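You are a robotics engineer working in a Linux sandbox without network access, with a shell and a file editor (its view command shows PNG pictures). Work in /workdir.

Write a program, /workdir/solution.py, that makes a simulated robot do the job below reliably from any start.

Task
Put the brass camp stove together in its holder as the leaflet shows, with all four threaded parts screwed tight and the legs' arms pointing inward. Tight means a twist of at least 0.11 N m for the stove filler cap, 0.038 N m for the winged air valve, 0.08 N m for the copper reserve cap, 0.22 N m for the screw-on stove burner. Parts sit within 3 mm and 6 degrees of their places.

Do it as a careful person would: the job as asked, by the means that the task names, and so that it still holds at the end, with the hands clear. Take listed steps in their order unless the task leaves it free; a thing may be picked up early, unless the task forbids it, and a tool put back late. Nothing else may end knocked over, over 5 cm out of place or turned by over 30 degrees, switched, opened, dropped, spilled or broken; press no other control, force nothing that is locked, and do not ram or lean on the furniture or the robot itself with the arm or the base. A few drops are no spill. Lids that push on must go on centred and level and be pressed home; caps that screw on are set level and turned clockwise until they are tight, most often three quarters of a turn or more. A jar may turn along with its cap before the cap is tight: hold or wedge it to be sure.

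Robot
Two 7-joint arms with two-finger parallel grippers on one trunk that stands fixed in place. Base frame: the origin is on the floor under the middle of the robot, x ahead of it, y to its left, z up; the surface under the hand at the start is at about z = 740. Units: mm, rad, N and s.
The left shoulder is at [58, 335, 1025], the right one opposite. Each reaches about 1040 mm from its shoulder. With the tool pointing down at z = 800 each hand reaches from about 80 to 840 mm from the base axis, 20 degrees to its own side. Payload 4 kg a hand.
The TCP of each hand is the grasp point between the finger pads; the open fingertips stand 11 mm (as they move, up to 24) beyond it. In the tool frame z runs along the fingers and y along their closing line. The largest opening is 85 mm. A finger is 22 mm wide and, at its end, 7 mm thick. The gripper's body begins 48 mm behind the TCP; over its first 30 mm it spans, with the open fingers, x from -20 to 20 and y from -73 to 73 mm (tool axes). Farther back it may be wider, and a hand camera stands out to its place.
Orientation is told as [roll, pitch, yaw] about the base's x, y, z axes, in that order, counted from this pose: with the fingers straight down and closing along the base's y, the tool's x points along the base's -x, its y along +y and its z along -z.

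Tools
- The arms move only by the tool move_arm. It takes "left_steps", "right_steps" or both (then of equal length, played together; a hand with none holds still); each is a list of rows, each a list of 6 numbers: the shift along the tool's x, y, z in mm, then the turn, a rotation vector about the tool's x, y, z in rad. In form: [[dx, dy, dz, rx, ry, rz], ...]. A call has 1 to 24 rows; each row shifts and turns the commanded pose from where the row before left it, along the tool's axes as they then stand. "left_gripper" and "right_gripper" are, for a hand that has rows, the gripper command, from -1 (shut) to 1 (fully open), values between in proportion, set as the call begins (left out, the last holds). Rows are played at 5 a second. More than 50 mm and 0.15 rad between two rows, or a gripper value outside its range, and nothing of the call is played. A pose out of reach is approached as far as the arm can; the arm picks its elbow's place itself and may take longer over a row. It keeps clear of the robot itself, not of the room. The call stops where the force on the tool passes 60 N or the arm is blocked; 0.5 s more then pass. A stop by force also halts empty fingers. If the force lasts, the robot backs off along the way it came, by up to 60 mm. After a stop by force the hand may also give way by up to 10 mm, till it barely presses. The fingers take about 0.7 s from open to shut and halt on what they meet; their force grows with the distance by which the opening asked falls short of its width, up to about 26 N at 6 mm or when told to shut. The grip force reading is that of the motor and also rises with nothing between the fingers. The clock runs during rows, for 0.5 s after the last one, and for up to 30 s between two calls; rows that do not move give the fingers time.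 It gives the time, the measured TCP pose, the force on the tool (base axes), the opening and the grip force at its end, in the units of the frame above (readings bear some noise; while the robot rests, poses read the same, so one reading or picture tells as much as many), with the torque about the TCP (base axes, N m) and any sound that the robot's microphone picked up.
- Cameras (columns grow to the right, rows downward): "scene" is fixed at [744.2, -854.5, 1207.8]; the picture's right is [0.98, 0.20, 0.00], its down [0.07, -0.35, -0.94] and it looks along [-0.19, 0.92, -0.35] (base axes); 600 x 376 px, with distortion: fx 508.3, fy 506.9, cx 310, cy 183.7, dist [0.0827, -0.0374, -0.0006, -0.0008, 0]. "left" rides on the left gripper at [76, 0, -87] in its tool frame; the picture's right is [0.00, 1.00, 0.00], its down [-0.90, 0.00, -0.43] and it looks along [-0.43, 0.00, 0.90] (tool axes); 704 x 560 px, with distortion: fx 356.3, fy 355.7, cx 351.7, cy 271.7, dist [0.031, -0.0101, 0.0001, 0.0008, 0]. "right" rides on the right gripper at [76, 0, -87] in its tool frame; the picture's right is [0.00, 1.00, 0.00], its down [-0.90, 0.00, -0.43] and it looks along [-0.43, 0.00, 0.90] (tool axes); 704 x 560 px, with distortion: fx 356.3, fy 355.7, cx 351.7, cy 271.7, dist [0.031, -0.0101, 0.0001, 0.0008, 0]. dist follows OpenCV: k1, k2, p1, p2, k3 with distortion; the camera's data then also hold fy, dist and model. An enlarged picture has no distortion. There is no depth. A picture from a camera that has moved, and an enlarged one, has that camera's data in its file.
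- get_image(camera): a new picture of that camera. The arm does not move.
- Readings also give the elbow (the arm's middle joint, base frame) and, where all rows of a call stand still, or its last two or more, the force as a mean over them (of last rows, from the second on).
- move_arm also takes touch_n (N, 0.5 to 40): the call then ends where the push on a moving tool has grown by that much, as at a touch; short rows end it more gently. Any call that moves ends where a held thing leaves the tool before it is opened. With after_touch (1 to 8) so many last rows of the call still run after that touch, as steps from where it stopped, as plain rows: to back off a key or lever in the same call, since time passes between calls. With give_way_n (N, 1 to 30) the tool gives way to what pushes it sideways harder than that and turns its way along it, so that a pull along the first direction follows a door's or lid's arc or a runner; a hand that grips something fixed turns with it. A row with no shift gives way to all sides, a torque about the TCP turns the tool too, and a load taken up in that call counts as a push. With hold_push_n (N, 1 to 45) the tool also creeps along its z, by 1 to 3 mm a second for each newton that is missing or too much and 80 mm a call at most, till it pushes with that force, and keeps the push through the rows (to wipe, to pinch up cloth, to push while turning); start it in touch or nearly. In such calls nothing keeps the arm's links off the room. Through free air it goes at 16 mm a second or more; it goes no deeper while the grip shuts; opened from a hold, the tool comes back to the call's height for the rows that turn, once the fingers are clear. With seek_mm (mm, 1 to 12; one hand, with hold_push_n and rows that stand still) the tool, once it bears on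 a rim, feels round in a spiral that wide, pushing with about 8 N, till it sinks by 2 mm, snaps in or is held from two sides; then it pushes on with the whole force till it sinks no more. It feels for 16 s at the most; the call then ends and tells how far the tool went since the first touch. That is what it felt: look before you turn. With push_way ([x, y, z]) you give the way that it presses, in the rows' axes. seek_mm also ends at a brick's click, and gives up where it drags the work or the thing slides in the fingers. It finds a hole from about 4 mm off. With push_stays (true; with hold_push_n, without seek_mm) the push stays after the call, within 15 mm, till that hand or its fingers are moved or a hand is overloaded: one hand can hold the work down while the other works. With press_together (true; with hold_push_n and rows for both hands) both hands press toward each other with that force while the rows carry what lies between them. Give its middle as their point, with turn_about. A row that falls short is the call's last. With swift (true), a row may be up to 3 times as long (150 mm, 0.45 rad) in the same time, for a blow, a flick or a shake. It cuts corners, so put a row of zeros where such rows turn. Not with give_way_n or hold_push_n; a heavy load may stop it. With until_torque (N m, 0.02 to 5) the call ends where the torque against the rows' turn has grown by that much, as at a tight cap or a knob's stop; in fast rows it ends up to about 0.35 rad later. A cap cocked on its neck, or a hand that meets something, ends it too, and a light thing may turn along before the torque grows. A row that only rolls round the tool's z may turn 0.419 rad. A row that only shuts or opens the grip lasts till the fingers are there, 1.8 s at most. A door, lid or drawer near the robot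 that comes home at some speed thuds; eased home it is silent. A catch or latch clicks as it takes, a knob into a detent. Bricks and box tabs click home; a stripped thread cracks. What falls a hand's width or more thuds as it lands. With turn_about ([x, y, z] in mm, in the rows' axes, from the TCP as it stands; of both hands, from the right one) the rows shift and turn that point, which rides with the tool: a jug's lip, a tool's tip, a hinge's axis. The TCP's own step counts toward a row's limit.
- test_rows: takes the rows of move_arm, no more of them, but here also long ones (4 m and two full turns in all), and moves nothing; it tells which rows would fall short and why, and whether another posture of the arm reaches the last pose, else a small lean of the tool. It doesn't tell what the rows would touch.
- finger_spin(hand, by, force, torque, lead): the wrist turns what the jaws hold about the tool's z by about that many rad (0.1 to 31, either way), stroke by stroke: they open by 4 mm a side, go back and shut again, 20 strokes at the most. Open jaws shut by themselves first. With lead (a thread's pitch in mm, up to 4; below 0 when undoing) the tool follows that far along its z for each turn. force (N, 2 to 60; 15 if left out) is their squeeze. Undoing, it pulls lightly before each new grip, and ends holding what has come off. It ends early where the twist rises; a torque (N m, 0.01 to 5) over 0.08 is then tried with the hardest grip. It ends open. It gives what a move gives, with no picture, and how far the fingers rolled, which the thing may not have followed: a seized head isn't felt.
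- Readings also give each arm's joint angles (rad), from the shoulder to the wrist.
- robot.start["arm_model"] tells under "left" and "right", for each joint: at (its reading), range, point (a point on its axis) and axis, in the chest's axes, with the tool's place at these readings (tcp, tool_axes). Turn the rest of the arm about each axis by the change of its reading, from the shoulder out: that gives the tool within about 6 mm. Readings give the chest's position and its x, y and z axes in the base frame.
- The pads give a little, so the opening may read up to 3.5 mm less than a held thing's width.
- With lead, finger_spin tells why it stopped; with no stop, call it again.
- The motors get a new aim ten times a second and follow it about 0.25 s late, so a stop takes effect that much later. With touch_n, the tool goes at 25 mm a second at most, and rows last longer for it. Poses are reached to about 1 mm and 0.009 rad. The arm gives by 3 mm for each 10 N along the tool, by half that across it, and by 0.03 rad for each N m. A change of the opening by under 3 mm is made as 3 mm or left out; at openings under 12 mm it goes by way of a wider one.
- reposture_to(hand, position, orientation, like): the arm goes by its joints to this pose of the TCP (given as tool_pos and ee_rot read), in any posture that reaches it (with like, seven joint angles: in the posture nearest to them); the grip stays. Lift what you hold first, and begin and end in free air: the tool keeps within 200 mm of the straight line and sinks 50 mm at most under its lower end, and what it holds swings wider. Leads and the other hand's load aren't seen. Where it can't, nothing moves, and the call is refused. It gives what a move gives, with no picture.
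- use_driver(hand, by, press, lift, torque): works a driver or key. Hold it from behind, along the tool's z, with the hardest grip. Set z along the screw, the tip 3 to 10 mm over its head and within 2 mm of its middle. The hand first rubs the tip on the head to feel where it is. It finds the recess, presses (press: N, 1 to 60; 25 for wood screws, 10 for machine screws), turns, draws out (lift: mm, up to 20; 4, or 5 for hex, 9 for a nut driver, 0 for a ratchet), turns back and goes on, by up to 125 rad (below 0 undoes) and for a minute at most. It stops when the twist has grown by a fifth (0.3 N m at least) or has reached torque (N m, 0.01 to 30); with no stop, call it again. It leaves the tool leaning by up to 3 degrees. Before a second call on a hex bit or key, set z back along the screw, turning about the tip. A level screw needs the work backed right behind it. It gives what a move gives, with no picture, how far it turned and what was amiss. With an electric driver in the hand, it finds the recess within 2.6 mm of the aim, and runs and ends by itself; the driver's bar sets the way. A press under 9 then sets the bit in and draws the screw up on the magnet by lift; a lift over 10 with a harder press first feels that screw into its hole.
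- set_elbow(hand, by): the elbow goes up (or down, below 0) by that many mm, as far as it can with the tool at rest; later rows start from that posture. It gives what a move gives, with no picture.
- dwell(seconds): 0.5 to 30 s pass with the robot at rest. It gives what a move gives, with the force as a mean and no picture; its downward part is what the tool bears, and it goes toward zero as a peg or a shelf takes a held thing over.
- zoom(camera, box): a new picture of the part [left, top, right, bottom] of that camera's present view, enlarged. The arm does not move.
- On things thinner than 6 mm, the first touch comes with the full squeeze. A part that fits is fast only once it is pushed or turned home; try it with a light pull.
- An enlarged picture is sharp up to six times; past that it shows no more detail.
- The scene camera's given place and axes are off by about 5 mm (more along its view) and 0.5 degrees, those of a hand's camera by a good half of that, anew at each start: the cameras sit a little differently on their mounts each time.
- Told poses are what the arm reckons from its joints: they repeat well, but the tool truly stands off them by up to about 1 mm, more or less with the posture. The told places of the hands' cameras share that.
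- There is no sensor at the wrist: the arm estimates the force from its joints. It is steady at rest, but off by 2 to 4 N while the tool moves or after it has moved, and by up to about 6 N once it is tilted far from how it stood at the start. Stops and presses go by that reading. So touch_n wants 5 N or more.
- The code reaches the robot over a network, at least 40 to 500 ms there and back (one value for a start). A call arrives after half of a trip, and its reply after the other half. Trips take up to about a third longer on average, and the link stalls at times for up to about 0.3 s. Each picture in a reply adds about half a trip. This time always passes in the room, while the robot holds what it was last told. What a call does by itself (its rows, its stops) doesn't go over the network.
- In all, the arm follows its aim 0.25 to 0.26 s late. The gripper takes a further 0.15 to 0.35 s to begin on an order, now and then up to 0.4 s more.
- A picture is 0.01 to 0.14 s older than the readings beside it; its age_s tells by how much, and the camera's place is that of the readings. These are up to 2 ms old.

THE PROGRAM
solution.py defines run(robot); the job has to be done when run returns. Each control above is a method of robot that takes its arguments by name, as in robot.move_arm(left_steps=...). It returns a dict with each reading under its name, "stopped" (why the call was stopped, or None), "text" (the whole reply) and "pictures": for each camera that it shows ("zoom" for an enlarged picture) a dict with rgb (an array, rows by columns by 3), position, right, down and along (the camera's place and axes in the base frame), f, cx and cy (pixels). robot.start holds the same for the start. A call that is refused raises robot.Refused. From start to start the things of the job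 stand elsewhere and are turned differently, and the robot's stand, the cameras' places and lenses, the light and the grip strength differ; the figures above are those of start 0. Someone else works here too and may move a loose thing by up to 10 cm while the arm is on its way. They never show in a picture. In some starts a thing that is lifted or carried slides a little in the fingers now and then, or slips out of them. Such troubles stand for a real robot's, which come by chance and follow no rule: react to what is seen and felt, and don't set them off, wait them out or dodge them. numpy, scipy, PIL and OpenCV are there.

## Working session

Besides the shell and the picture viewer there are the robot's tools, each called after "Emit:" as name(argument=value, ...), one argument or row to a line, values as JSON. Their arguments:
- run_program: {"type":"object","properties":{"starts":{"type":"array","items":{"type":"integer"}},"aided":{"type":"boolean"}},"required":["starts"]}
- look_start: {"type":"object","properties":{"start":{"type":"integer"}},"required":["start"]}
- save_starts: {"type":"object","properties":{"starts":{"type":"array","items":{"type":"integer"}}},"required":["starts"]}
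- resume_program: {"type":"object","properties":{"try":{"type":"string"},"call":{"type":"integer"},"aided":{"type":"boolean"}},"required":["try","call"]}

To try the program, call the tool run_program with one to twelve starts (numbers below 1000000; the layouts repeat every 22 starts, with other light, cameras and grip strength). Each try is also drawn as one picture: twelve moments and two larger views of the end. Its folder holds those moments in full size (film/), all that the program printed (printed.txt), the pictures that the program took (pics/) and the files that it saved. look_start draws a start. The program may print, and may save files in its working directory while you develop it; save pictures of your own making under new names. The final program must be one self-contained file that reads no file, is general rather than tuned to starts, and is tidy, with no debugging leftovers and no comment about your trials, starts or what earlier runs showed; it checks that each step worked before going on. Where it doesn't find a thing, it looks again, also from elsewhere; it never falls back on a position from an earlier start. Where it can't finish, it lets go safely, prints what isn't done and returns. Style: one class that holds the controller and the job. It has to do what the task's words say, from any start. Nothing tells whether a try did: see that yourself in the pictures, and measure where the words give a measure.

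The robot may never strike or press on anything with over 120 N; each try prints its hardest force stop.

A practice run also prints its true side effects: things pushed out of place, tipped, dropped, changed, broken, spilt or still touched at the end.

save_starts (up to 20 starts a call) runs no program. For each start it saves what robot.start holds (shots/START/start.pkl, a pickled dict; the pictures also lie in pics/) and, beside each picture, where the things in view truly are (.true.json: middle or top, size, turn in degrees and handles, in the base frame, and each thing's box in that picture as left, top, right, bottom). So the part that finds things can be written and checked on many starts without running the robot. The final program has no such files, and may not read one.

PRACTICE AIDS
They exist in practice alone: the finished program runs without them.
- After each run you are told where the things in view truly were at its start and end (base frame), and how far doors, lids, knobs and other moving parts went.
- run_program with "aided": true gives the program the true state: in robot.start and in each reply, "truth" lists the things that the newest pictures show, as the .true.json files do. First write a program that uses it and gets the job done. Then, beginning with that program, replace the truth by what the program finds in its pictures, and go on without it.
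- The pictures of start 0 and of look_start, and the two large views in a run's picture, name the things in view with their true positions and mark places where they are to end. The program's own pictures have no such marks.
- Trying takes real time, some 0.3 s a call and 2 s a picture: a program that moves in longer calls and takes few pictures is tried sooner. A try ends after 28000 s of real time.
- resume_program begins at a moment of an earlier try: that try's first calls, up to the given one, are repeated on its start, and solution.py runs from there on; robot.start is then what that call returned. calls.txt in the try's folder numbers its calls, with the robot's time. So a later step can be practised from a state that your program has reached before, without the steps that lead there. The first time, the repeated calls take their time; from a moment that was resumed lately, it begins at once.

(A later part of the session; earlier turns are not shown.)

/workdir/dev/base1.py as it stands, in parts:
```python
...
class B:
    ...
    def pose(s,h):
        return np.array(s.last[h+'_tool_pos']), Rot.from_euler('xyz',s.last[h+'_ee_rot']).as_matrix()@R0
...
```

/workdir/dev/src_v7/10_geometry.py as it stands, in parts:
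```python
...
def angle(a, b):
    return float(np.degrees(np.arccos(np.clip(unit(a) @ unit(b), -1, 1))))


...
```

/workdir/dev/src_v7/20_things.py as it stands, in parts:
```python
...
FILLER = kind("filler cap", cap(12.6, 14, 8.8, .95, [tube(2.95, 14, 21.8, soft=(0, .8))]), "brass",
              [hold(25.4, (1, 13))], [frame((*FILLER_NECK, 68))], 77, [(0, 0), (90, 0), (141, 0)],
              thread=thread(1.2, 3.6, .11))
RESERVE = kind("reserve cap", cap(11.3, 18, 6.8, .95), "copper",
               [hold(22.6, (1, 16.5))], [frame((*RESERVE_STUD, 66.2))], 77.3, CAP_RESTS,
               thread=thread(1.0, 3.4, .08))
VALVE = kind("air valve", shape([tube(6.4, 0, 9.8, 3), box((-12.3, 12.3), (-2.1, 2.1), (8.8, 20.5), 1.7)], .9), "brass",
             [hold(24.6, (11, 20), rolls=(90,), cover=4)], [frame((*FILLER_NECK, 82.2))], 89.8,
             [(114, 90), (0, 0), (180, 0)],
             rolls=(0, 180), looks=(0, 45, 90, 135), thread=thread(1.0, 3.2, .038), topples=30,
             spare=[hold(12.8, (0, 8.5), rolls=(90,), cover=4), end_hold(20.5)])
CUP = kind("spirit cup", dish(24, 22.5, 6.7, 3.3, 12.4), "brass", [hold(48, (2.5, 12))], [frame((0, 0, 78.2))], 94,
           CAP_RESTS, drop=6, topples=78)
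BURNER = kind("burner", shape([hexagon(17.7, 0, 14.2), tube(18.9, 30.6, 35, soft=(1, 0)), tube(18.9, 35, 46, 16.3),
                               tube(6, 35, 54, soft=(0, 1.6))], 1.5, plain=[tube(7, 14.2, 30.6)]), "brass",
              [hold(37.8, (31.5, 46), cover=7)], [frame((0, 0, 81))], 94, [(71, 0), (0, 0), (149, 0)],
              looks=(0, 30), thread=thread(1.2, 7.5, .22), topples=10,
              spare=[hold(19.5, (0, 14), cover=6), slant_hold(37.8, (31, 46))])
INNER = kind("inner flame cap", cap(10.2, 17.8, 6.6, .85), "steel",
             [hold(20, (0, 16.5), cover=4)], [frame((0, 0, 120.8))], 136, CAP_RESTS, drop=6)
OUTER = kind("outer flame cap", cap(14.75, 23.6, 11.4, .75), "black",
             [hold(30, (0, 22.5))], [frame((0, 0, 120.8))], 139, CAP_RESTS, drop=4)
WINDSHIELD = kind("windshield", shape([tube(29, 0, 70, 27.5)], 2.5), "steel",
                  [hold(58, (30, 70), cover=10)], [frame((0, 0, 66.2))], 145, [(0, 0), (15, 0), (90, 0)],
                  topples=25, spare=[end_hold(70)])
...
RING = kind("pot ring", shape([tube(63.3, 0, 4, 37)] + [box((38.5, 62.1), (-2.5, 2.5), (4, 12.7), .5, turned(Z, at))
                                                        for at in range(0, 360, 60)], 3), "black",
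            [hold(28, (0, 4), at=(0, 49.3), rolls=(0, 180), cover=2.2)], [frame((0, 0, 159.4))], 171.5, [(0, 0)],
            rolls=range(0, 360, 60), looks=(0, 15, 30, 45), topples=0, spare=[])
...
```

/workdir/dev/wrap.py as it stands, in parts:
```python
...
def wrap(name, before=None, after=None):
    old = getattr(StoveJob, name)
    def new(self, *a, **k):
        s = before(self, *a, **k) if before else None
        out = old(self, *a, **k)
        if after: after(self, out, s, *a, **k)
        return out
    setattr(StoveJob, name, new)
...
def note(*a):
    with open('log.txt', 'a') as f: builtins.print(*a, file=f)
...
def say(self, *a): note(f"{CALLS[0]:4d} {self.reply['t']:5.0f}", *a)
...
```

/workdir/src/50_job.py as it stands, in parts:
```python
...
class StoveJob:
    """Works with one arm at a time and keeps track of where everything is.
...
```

```bash
cd /workdir; cat dev/wrap.py; echo ------; cat dev/laydown.py; echo -----; cat dev/laymix.py; echo ----; cat /tmp/near.py; cat /tmp/ends.py; ls runs | tail -15
```

```text
# ================= development only
import re, pickle, time, traceback, base64, zlib
np.set_printoptions(precision=1, suppress=True, linewidth=200)
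LOG = []; STATES = {}; RESUME = None; VERBOSE = False
NAMES = {'stove filler cap': FILLER, 'copper reserve cap': RESERVE, 'winged air valve': VALVE, 'spirit cup': CUP,
         'screw-on stove burner': BURNER, 'inner flame cap': INNER, 'black outer flame cap': OUTER,
         'stove windshield': WINDSHIELD, 'stove leg': LEG, 'iron pot ring': RING}
CALLS = [0]; TAG = ['']; T0 = time.time()
def wrap(name, before=None, after=None):
    old = getattr(StoveJob, name)
    def new(self, *a, **k):
        s = before(self, *a, **k) if before else None
        out = old(self, *a, **k)
        if after: after(self, out, s, *a, **k)
        return out
    setattr(StoveJob, name, new)
def rv(a, b): return np.degrees(turn_between(a, b))
import builtins
def note(*a):
    with open('log.txt', 'a') as f: builtins.print(*a, file=f)
def print(*a):
    note(*a); builtins.print(*a)
    if str(a[0]).startswith('Setback'): SETBACKS[0] += 1; PENDING.append(1)
PENDING = []
def say(self, *a): note(f"{CALLS[0]:4d} {self.reply['t']:5.0f}", *a)
def _count(self, *a, **k): CALLS[0] += 1
def _called(self, out, s, control, **a):
    h = self.hand; opts = {k: v for k, v in a.items() if not k.endswith('steps') and k not in ('box', 'camera', 'push_way')}
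    extra = [l for l in self.reply['text'].split('\n') if any(w in l for w in ('sound', 'felt', 'rolled', 'went', 'crack', 'thud', 'heard'))]
    if out or extra or VERBOSE or 'hold_push_n' in a or 'until_torque' in a or a.get('touch_n') == 5:
        say(self, '  ', *[f'{k[:5]}={v}' for k, v in opts.items()], self.tool()[:3, 3], 'F', np.array(self.reply[h + '_wrist_force']), 'Mz', self.reply[h + '_moment'][2], 'gap', self.opening(), re.sub(r'stopped in row (\d+) \(\w+ hand\): (.{0,24}).*', r'r\1 \2', out or ''), *[x[-40:] for x in extra])
wrap('call', _count, _called)
def _snapped(self, v, s, cam, box):
    LOG.append(dict(tag=TAG[0], call=CALLS[0], camera=cam, hand=self.hand, tool=self.tool(), opening=self.opening(), mount=self.mounts[cam], offset=self.offsets[cam], white=self.whites[cam], body=self.body,
                    held=self.held and (self.held.kind.name, self.held.in_hand), parts=[p.pose for p in self.parts], joints=self.reply[self.hand + '_joint angles']))
wrap('snap', None, _snapped)
def state(self):
    return dict(hand=self.hand, aim=self.aim, mounts=dict(self.mounts), offsets=dict(self.offsets), whites=dict(self.whites), body=self.body, fixtures=[vars(s) for s in self.fixtures], marks=self.marks, taken_at=self.taken_at,
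                lenses={h: dict(f=l.f, centre=l.centre, size=l.size) for h, l in self.lenses.items()},
                held=[i for i, p in enumerate(self.parts) if p is self.held], parts=[{k: v for k, v in vars(p).items() if k != 'kind'} for p in self.parts])
def _locate(self, part):
    STATES[CALLS[0]] = state(self); TAG[0] = part.kind.name; flush()
    say(self, '==', part.kind.name, f'real {time.time() - T0:.0f}')
    if self.reply['t'] > TIME_LIMIT: raise LookupError('TIME')
wrap('locate', _locate)
def _inspected(self, f, s, part, pose):
    old = part.pose; part.pose = f.pose; m = np.array(self.misfit(part)); part.pose = old
    say(self, ' found' if f.score > .4 else ' WEAK', self.hand[0], f.pose[:3, 3], f'tilt {angle(f.pose[:3, 2], Z):.1f}', *(['misfit', m] if m[0] < 15 else [f'moved {gap_between(pose, f.pose):.0f}']), LASTFIT)
wrap('inspect', None, _inspected)
LASTFIT = []
_closest = closest_fit
def closest_fit(kind, pose, views, others):
    f = _closest(kind, pose, views, others); LASTFIT[:] = [len(views), *(round(float(x), 2) for x in (f.score, f.share, f.tint)), *([] if f.sure else ['unsure'])]; return f
_hunt = hunt
def hunt(kind, *a):
    F = _hunt(kind, *a); note('hunt', kind.name, [(apply(f.pose, kind.shape.middle).round().astype(int).tolist(), round(float(f.promise), 2)) for f in F[:2]]); return F
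_large = find_large
def find_large(thing, colour, *a):
    F = _large(thing, colour, *a); note('large', colour, F[0].pose[:2, 3], f'{heading(F[0].pose[:3, 0]):.0f} {F[0].score:.2f}'); return F
wrap('calibrate', lambda self, h, e: TAG.__setitem__(0, 'cal'), lambda self, b, s, h, e: say(self, 'cal', h, b[:3, 3], (np.linalg.inv(CAMERA) @ self.mounts[h])[:3, 3], rv(CAMERA, self.mounts[h]), LASTSHARE))
LASTSHARE = []
_cal = calibrate
def calibrate(views, body, m):
    out = _cal(views, body, m); LASTSHARE[:] = [round(fit(BODY, out[0], [v], (.01,) * 6, (.4,)).share, 2) for v in views]; return out
wrap('straighten', lambda self, p: say(self, ' STRAIGHTEN'))
SETBACKS = [0]
def _recovered(self, o, s):
    if PENDING and SETBACKS[0] == STOP_AT_SETBACK: PENDING.clear(); raise LookupError('SETBACKS')
    PENDING.clear()
wrap('recover', lambda self: (PENDING or self.opening() < 2 or self.reply[self.hand + '_grasp_force'] > 8) and say(self, ' RECOVER', self.opening(), self.reply[self.hand + '_grasp_force']), _recovered)
wrap('review', lambda self: TAG.__setitem__(0, 'review'), lambda self, o, s: say(self, 'review', [np.array(self.misfit(p)) for p in self.parts[7:]]))
def _planned(self, p, s, *a):
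    if p is None: return say(self, ' no plan')
    G = np.linalg.inv(p.place) @ p.end
    say(self, f" plan {p.hand[0]} {'seat' if p.goal.final else p.place[:3, 3]} {angle(p.place[:3, 2], Z):.0f} cost {p.cost:.0f} w {p.width:.0f} gap {p.gap} lean {angle(-p.tool[:3, 2], Z):.0f}/{angle(-p.end[:3, 2], Z):.0f} tip {apply(G, [0, 0, fingertip(p.width)])} {time.time() - s:.0f}s")
wrap('plan', lambda *a: time.time(), _planned)
wrap('reach_for', lambda self, part, *a: part.pose, lambda self, t, s, part, *a: say(self, ' reach: part moved', (part.pose - s)[:3, 3], 'err', (self.tool() - t)[:3, 3]))
wrap('pick', None, lambda self, o, s, part, m: say(self, ' picked', self.opening()))
wrap('refit_held', lambda self, v: self.held.in_hand, lambda self, f, s, v: say(self, ' held', (self.held.in_hand - s)[:3, 3], np.degrees(Rotation.from_matrix(self.held.in_hand[:3, :3] @ s[:3, :3].T).as_rotvec()), f'{f.share:.2f} {f.count}'))
wrap('refit_body', lambda self, v: self.body, lambda self, f, s, v: say(self, ' body', (self.body - s)[:3, 3], f'{rv(s, self.body)[2]:.1f} {f.share:.2f} {f.count}'))
wrap('let_go', lambda self, o: self.held and say(self, ' let go at', (np.linalg.inv(self.body) @ self.tool() @ self.held.in_hand)[:3, 3]))
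MZ = []
wrap('twist', None, lambda self, o, s, *a, **k: MZ.append(self.reply[self.hand + '_moment'][2]))
wrap('twist_borne', lambda *a: MZ.clear(), lambda self, o, s, k, n, idle: say(self, f' borne {o:.2f} idle {idle} open {self.wrist_moment()}', MZ[-6:], len(MZ)))
wrap('screw', None, lambda self, o, s, p: say(self, ' tight?', o))
wrap('unwind', lambda self: say(self, 'UNWIND', self.reply['stopped'], self.reply[self.hand + '_joint angles']))
_route = route
def route(*a):
    w = _route(*a)
    if w is None: note('NO ROUTE', a[0], a[1][:3, 3], a[2][:3, 3], clearance(a[0], np.array(a[1:3]), a[3], a[4]), a[5])
    return w
def flush():
    pickle.dump(LOG, open('log.pkl', 'wb')); pickle.dump(STATES, open('states.pkl', 'wb'))
def restore(robot):
    call, S = pickle.loads(zlib.decompress(base64.b64decode(RESUME))); CALLS[0] = call
    job = StoveJob.__new__(StoveJob); job.robot, job.reply, job.still, job.held = robot, dict(robot.start), False, None
    job.parts = [Record(kind=kind, tight=True, lain=[], seat=kind.seats[ORDER[:i].count(kind)]) for i, kind in enumerate(ORDER)]
    for k, v in S.items():
        if k not in ('parts', 'held', 'fixtures'): setattr(job, k, v)
    job.fixtures = [Record(**s) for s in S['fixtures']]; job.lenses = {h: Record(**l) for h, l in S['lenses'].items()}
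    for p, d in zip(job.parts, S['parts']): vars(p).update(d)
    if 'FIX' in globals(): FIX(job)
    return job
TAG[0] = 'over'; UNTIL = 12; STOP_AT_SETBACK = 14; TIME_LIMIT = 3200
_mount = StoveJob.mount
def mount(self, part):
    if not part.done:
        if [p is part for p in self.parts].index(True) >= UNTIL: raise LookupError('UNTIL')
        _mount(self, part)
StoveJob.mount = mount
def run(robot):
    try:
        if RESUME and robot.start['t'] > 1: job = restore(robot); job.survey = lambda: None
        else: job = StoveJob(robot)
        job.run()
    except Exception:
        print(traceback.format_exc())
    flush(); print('calls', CALLS[0], 'real', round(time.time() - T0), 'sim', job.reply['t'])
------

# practice only: lets a part go once over the table, to try out picking it up from there
LAID = []
_put_on = StoveJob.put_on
def put_on(self, move):
    part = self.held
    if part.kind in LAY_KINDS and not any(part is p for p in LAID):
        LAID.append(part)
        goal = shifted(move.end, Z * move.goal.rise)
        way = route(self.hand, self.tool(), goal, self.balls(), self.obstacles(), True)
        self.play(way[:max(1, int(len(way) * LAY_AT[len(LAID) % len(LAY_AT)]))])
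        say(self, ' LAYDOWN', (self.tool() @ part.in_hand)[:3, 3])
        self.grip(part.width + 22); self.call('dwell', seconds=1); self.grip(0)
    return _put_on(self, move)
StoveJob.put_on = put_on
def _truth(self, part):
    for t in self.reply.get('truth') or []:
        if NAMES.get(t.get('name')) is part.kind: note('   truth', str(t)[:230])
wrap('plan', _truth)
-----

# practice only: three kinds of part per start are let go once in mid-carry
_init = StoveJob.__init__
def init(self, robot):
    global LAY_KINDS, LAY_AT, UNTIL
    _init(self, robot)
    rng = np.random.default_rng(int(robot.start['pictures']['scene']['rgb'].sum()))
    pool = [FILLER, RESERVE, VALVE, CUP, BURNER, INNER, OUTER, WINDSHIELD]
    LAY_KINDS = [pool[i] for i in rng.choice(8, 3, replace=False, p=np.array([2, 2, 1, 3, 1, 3, 3, 3]) / 18)]
    LAY_AT = list(rng.uniform(.15, 1, 3)); UNTIL = 1 + max(ORDER.index(k) for k in LAY_KINDS)
    note('LAY', [k.name for k in LAY_KINDS])
StoveJob.__init__ = init
TIME_LIMIT = 3000; STOP_AT_SETBACK = 9
----
import sys,re,glob,collections
for f in sorted(glob.glob(f'/workdir/runs/{sys.argv[1]}_*/log.txt')):
    L=open(f).read().split('\n'); name=f.split('/')[3]; out=[]; part=None; plans=collections.Counter(); scr=collections.Counter()
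    for l in L:
        m=re.search(r'== (.*) real',l)
        if m: part=m.group(1)
        if ' plan ' in l: plans[part]+=1
        if 'tight?' in l: scr[part]+=1
        m=re.search(r'held \[([^\]]*)\]',l)
        if m and max(abs(float(x)) for x in m.group(1).split())>4: out.append(f'{l.split()[0]} {part} slid {m.group(1)}')
        if any(k in l for k in ('seek_=','STRAIGHTEN','tight? False','NO ROUTE','no plan','RECOVER','Setback','crack','thud')): out.append(l.split()[0]+' '+str(part)+': '+' '.join(l.split()[2:])[:70])
    print(name,{k:v for k,v in plans.items() if v>(3 if k=='leg' else 2)},{k:v for k,v in scr.items() if v>1},'weak',sum('WEAK' in l for l in L))
    for o in out: print('    ',o)
import cv2,glob,sys,numpy as np
ims=[]
for d in sorted(glob.glob(f'/workdir/runs/{sys.argv[1]}_start*'),key=lambda d:int(d.split('start')[1])):
    F=sorted(glob.glob(d+'/pics/*_zoom.png'),key=lambda f:int(f.split('/')[-1].split('_')[0]))
    row=[]
    for f in F[-2:]:
        im=cv2.imread(f); h,w=im.shape[:2]; im=im[:,(w-h)//2:(w+h)//2]
        row.append((255*(cv2.resize(im,(250,250),interpolation=cv2.INTER_AREA)/255)**.75).astype(np.uint8))
    im=np.hstack(row).copy(); cv2.putText(im,d.split('start')[1],(6,24),0,.8,(0,255,255),2); ims.append(im)
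ims+=[0*ims[0]]*(-len(ims)%3)
cv2.imwrite('/tmp/a.png',np.vstack([np.hstack(ims[i:i+3]) for i in range(0,len(ims),3)]))
042_start209
043_start199
044_start199
045_start110
045_start113
045_start117
045_start12
045_start120
045_start15
045_start19
045_start199
045_start2
045_start25
045_start26
045_start50
```

```bash
cd /workdir; cat > dev/force_shove.py <<'EOF'

# practice only: some kinds of part are shoved once before they are planned for
SHOVED = []
_init2 = StoveJob.__init__
def init2(self, robot):
    global SHOVE_KINDS
    _init2(self, robot)
    rng = np.random.default_rng(1 + int(robot.start['pictures']['scene']['rgb'].sum()))
    pool = [FILLER, RESERVE, VALVE, CUP, BURNER, INNER, OUTER, WINDSHIELD, RING]
    SHOVE_KINDS = [pool[i] for i in rng.choice(9, 4, replace=False)]
    note('SHOVE', [k.name for k in SHOVE_KINDS])
StoveJob.__init__ = init2
_plan = StoveJob.plan
def plan(self, part):
    if part.kind in SHOVE_KINDS and not any(part is p for p in SHOVED):
        SHOVED.append(part); return None
    return _plan(self, part)
StoveJob.plan = plan
wrap('shove', lambda self, p: (say(self, ' SHOVE from', p.pose[:3, 3], f'tilt {angle(p.pose[:3, 2], Z):.0f}'), time.time())[1], lambda self, o, s, p: say(self, ' SHOVED to', p.pose[:3, 3], f'{time.time() - s:.0f}s'))
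EOF
./build.sh dev/wrap.py dev/force_shove.py; cat src/20_things.py | sed -n 1,127p
```

```text
# ---------------------------------------------------------------- the stove kit

TABLE = 740.0
BODY_FOOT = TABLE + 9
SOCKETS = [turned(Z, at) @ frame((71, 0, 0)) for at in (90, 210, 330)]
FILLER_NECK, RESERVE_STUD = (0, -45), (-39, 22.5)
PUMP = turned(Z, 30) @ frame((0, 0, 45)) @ turned(Y, 90)
TANK_TOP = np.vstack([radius * circle(count) + Z * 66 for radius, count in ((19, 7), (38, 13), (55, 18))])
ANY_ROLL = range(0, 360, 15)

BODY = shape(
    [tube(64.1, 10, 66, soft=(2, 8)), hexagon(16.5, 66, 78.2, 30), tube(5.9, 78.2, 94, soft=(0, 1.2)),
     tube(8.4, 66, 76.9, at=FILLER_NECK, soft=(0, 1.2)), tube(5.9, 66, 77.3, at=RESERVE_STUD, soft=(0, 1.2))]
    + [box(x, y, (0, 58.3), pose=socket) for socket in SOCKETS for x, y in (
        ((-6.5, 6.5), (3.85, 6.5)), ((-6.5, 6.5), (-6.5, -3.85)),
        ((3.85, 6.5), (-3.85, 3.85)), ((-6.5, -3.85), (-3.85, 3.85)))],
    plain=[tube(9, 62, 93, pose=PUMP)] + [box((-6, 15), (-15, 15), (0, 11), pose=socket) for socket in SOCKETS])
HOLDER = shape(
    [box(x, y, (-9, 10.5)) for x, y in (((-85.5, 96.6), (-78.7, -68.4)), ((-85.5, 96.6), (81.9, 92.2)),
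                                        ((-85.5, -75.2), (-68.4, 81.9)), ((86.3, 96.6), (-68.4, 81.9)))],
    6, plain=[box((-76, 87), (-69, 82), (-9, 0))])
BODY_IN_HOLDER = Record(**{**vars(shape(BODY.solids[:17] + HOLDER.solids[:4], 4)), "core": BODY.core})
RACK = shape([box((-80, 80), (-165, 165), (0, 12))], 5)
RACK_FITTINGS = shape([box((x - 16, x + 16), (-131, -99), (12, 32)) for x in (-50, 0, 50)], 3,
                      plain=[box((x - 4, x + 4), (30, 150), (12, 22)) for x in (-30, 30)])
LEG_BLOCKS = [frame((x, -115, 12)) @ turned(Z, 90) for x in (-50, 0, 50)]
BOARD = shape([box((-75, 75), (-135, 135), (0, 12))], 4)
BOARD_FITTINGS = shape([tube(5.7, 12, 23, at=(-33, 85))], 1.5)
LEAFLET_FACE = frame((0, -96, 0)) @ turned(X, -27)
LEAFLET = shape([box((-210, 210), (0, 1), (0, 299), pose=LEAFLET_FACE)], 12,
                plain=[prism([(-93, 0), (96, 0), (41, 262)], -208, 208, pose=frame(axes=np.c_[Y, Z, X]))])


def hold(width, band, at=(0, 0), rolls=(0,), cover=5):
    """A place for the pads: they close on a line along the part's axis, over the heights in band."""
    return Record(width=width, band=band, cover=cover, tilts=range(-180, 180, 5), cost=0, grips=None,
                  frames=[frame((*at, sum(band) / 2)) @ turned(Z, roll) for roll in rolls])


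def end_hold(height):
    """The pads on the two ends of a round part that lies on its side."""
    return Record(width=height, band=(-3, 3), cover=4, tilts=[0], cost=0, grips=None,
                  frames=[frame((0, 0, height / 2)) @ turned(Z, 90) @ turned(X, side) for side in (90, -90)])


def slant_hold(width, band):
    """The pads on opposite rims of a round part, aslant: a last resort."""
    slant = heading((width, np.ptp(band)))
    return Record(width=np.hypot(width, np.ptp(band)) - .5, band=(-4, 4), cover=7, tilts=range(-180, 180, 10), cost=45,
                  grips=None, frames=[frame((0, 0, sum(band) / 2)) @ turned(X, side) for side in (slant, -slant)])


def cap(radius, height, bore, bevel, extra=()):
    return shape([tube(radius, 0, height - .9, bore, soft=(.5, .8)), tube(radius - bevel, height - 3, height), *extra],
                 1.2)


def dish(radius, bore, hole, floor, height):
    """A shallow cup with a hole, in which the edge between floor and wall shows too."""
    thing = shape([tube(radius, 0, floor, hole, soft=(2.4, 0)), tube(radius, floor, height, bore)], 1.6)
    thing.edges = np.vstack([thing.edges, [(*(bore * out + floor * Z), *-out, *Z, 0) for out in circle(88)]])
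    return thing


def kind(name, thing, colour, holds, seats, mouth, rests, rolls=ANY_ROLL, looks=(0,), drop=0.0, thread=None,
         topples=45, spare=None):
    """One sort of part.

    seats: where it ends, in the body's frame; mouth: the height at which it first meets its seat;
    rests: the (tilt, roll) in which it can lie on a flat top; rolls: turns about its axis that leave it
    the same for the job; looks: turns about its axis that look different; drop: how far it may slide
    home by itself; thread: its pitch, how far it runs down after it is set on and the twist that is tight;
    topples: the tilt at which it falls over when stood on the table, 0 if it cannot be stood there;
    spare: holds that only serve to set it down elsewhere.
    """
    thing.middle = np.array([0, 0, thing.points[:, 2].max() / 2])
    if spare is None:
        spare = [end_hold(2 * thing.middle[2]), slant_hold(holds[0].width, holds[0].band)]
    return Record(name=name, shape=thing, colour=colour, holds=holds, seats=seats, mouth=mouth, rests=rests,
                  rolls=list(rolls), looks=looks, drop=drop, thread=thread, topples=topples, spare=spare,
                  size=np.linalg.norm(thing.points - thing.middle, axis=1).max())


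def thread(pitch, run, tight):
    return Record(pitch=pitch, run=run, tight=tight)


CAP_RESTS = [(0, 0), (90, 0), (180, 0)]
FILLER = kind("filler cap", cap(12.6, 14, 8.8, .95, [tube(2.95, 14, 21.8, soft=(0, .8))]), "brass",
              [hold(25.4, (1, 13))], [frame((*FILLER_NECK, 68))], 77, [(0, 0), (90, 0), (141, 0)],
              thread=thread(1.2, 3.6, .11))
RESERVE = kind("reserve cap", cap(11.3, 18, 6.8, .95), "copper",
               [hold(22.6, (1, 16.5))], [frame((*RESERVE_STUD, 66.2))], 77.3, CAP_RESTS,
               thread=thread(1.0, 3.4, .08))
VALVE = kind("air valve", shape([tube(6.4, 0, 9.8, 3), box((-12.3, 12.3), (-2.1, 2.1), (8.8, 20.5), 1.7)], .9), "brass",
             [hold(24.6, (11, 20), rolls=(90,), cover=4)], [frame((*FILLER_NECK, 82.2))], 89.8,
             [(114, 90), (0, 0), (180, 0)],
             rolls=(0, 180), looks=(0, 45, 90, 135), thread=thread(1.0, 3.2, .038), topples=30,
             spare=[hold(12.8, (0, 8.5), rolls=(90,), cover=4), end_hold(20.5)])
CUP = kind("spirit cup", dish(24, 22.5, 6.7, 3.3, 12.4), "brass", [hold(48, (2.5, 12))], [frame((0, 0, 78.2))], 94,
           CAP_RESTS, drop=6, topples=78)
BURNER = kind("burner", shape([hexagon(17.7, 0, 14.2), tube(18.9, 30.6, 35, soft=(1, 0)), tube(18.9, 35, 46, 16.3),
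                               tube(6, 35, 54, soft=(0, 1.6))], 1.5, plain=[tube(7, 14.2, 30.6)]), "brass",
              [hold(37.8, (31.5, 46), cover=7)], [frame((0, 0, 81))], 94, [(71, 0), (0, 0), (149, 0)],
              looks=(0, 30), thread=thread(1.2, 7.5, .22), topples=10,
              spare=[hold(19.5, (0, 14), cover=6), slant_hold(37.8, (31, 46))])
INNER = kind("inner flame cap", cap(10.2, 17.8, 6.6, .85), "steel",
             [hold(20, (0, 16.5), cover=4)], [frame((0, 0, 120.8))], 136, CAP_RESTS, drop=6)
OUTER = kind("outer flame cap", cap(14.75, 23.6, 11.4, .75), "black",
             [hold(30, (0, 22.5))], [frame((0, 0, 120.8))], 139, CAP_RESTS, drop=4)
WINDSHIELD = kind("windshield", shape([tube(29, 0, 70, 27.5)], 2.5), "steel",
                  [hold(58, (30, 70), cover=10)], [frame((0, 0, 66.2))], 145, [(0, 0), (15, 0), (90, 0)],
                  topples=25, spare=[end_hold(70)])
LEG = kind("leg", shape([box((-3.45, 3.45), (-3.45, 3.45), (0, 30), .5), tube(3.25, 30, 133, soft=(0, 1)),
                         tube(1.6, 133, 137), box((0, 31.7), (-2.5, 2.5), (119, 125.1), .5)], .9, most=10), "steel",
           [hold(6.5, (100, 134), rolls=(0, 180), cover=15), hold(6.5, (70, 105), rolls=(90, 270), cover=18)],
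           [socket @ frame((0, 0, 34.3)) @ turned(Z, 180) for socket in SOCKETS], 58.3,
           [(0, 0), (90, 90), (90, -90), (90, -180), (76, 0)], rolls=(0,), looks=range(0, 360, 30), topples=0,
           spare=[hold(6.5, (low, low + 40), rolls=(roll, roll + 180), cover=18)
                  for low in (32, 55, 80) for roll in (0, 90)])
RING = kind("pot ring", shape([tube(63.3, 0, 4, 37)] + [box((38.5, 62.1), (-2.5, 2.5), (4, 12.7), .5, turned(Z, at))
                                                        for at in range(0, 360, 60)], 3), "black",
            [hold(28, (0, 4), at=(0, 49.3), rolls=(0, 180), cover=2.2)], [frame((0, 0, 159.4))], 171.5, [(0, 0)],
            rolls=range(0, 360, 60), looks=(0, 15, 30, 45), topples=0, spare=[])
ORDER = [FILLER, RESERVE, VALVE, CUP, BURNER, INNER, OUTER, WINDSHIELD, LEG, LEG, LEG, RING]
```

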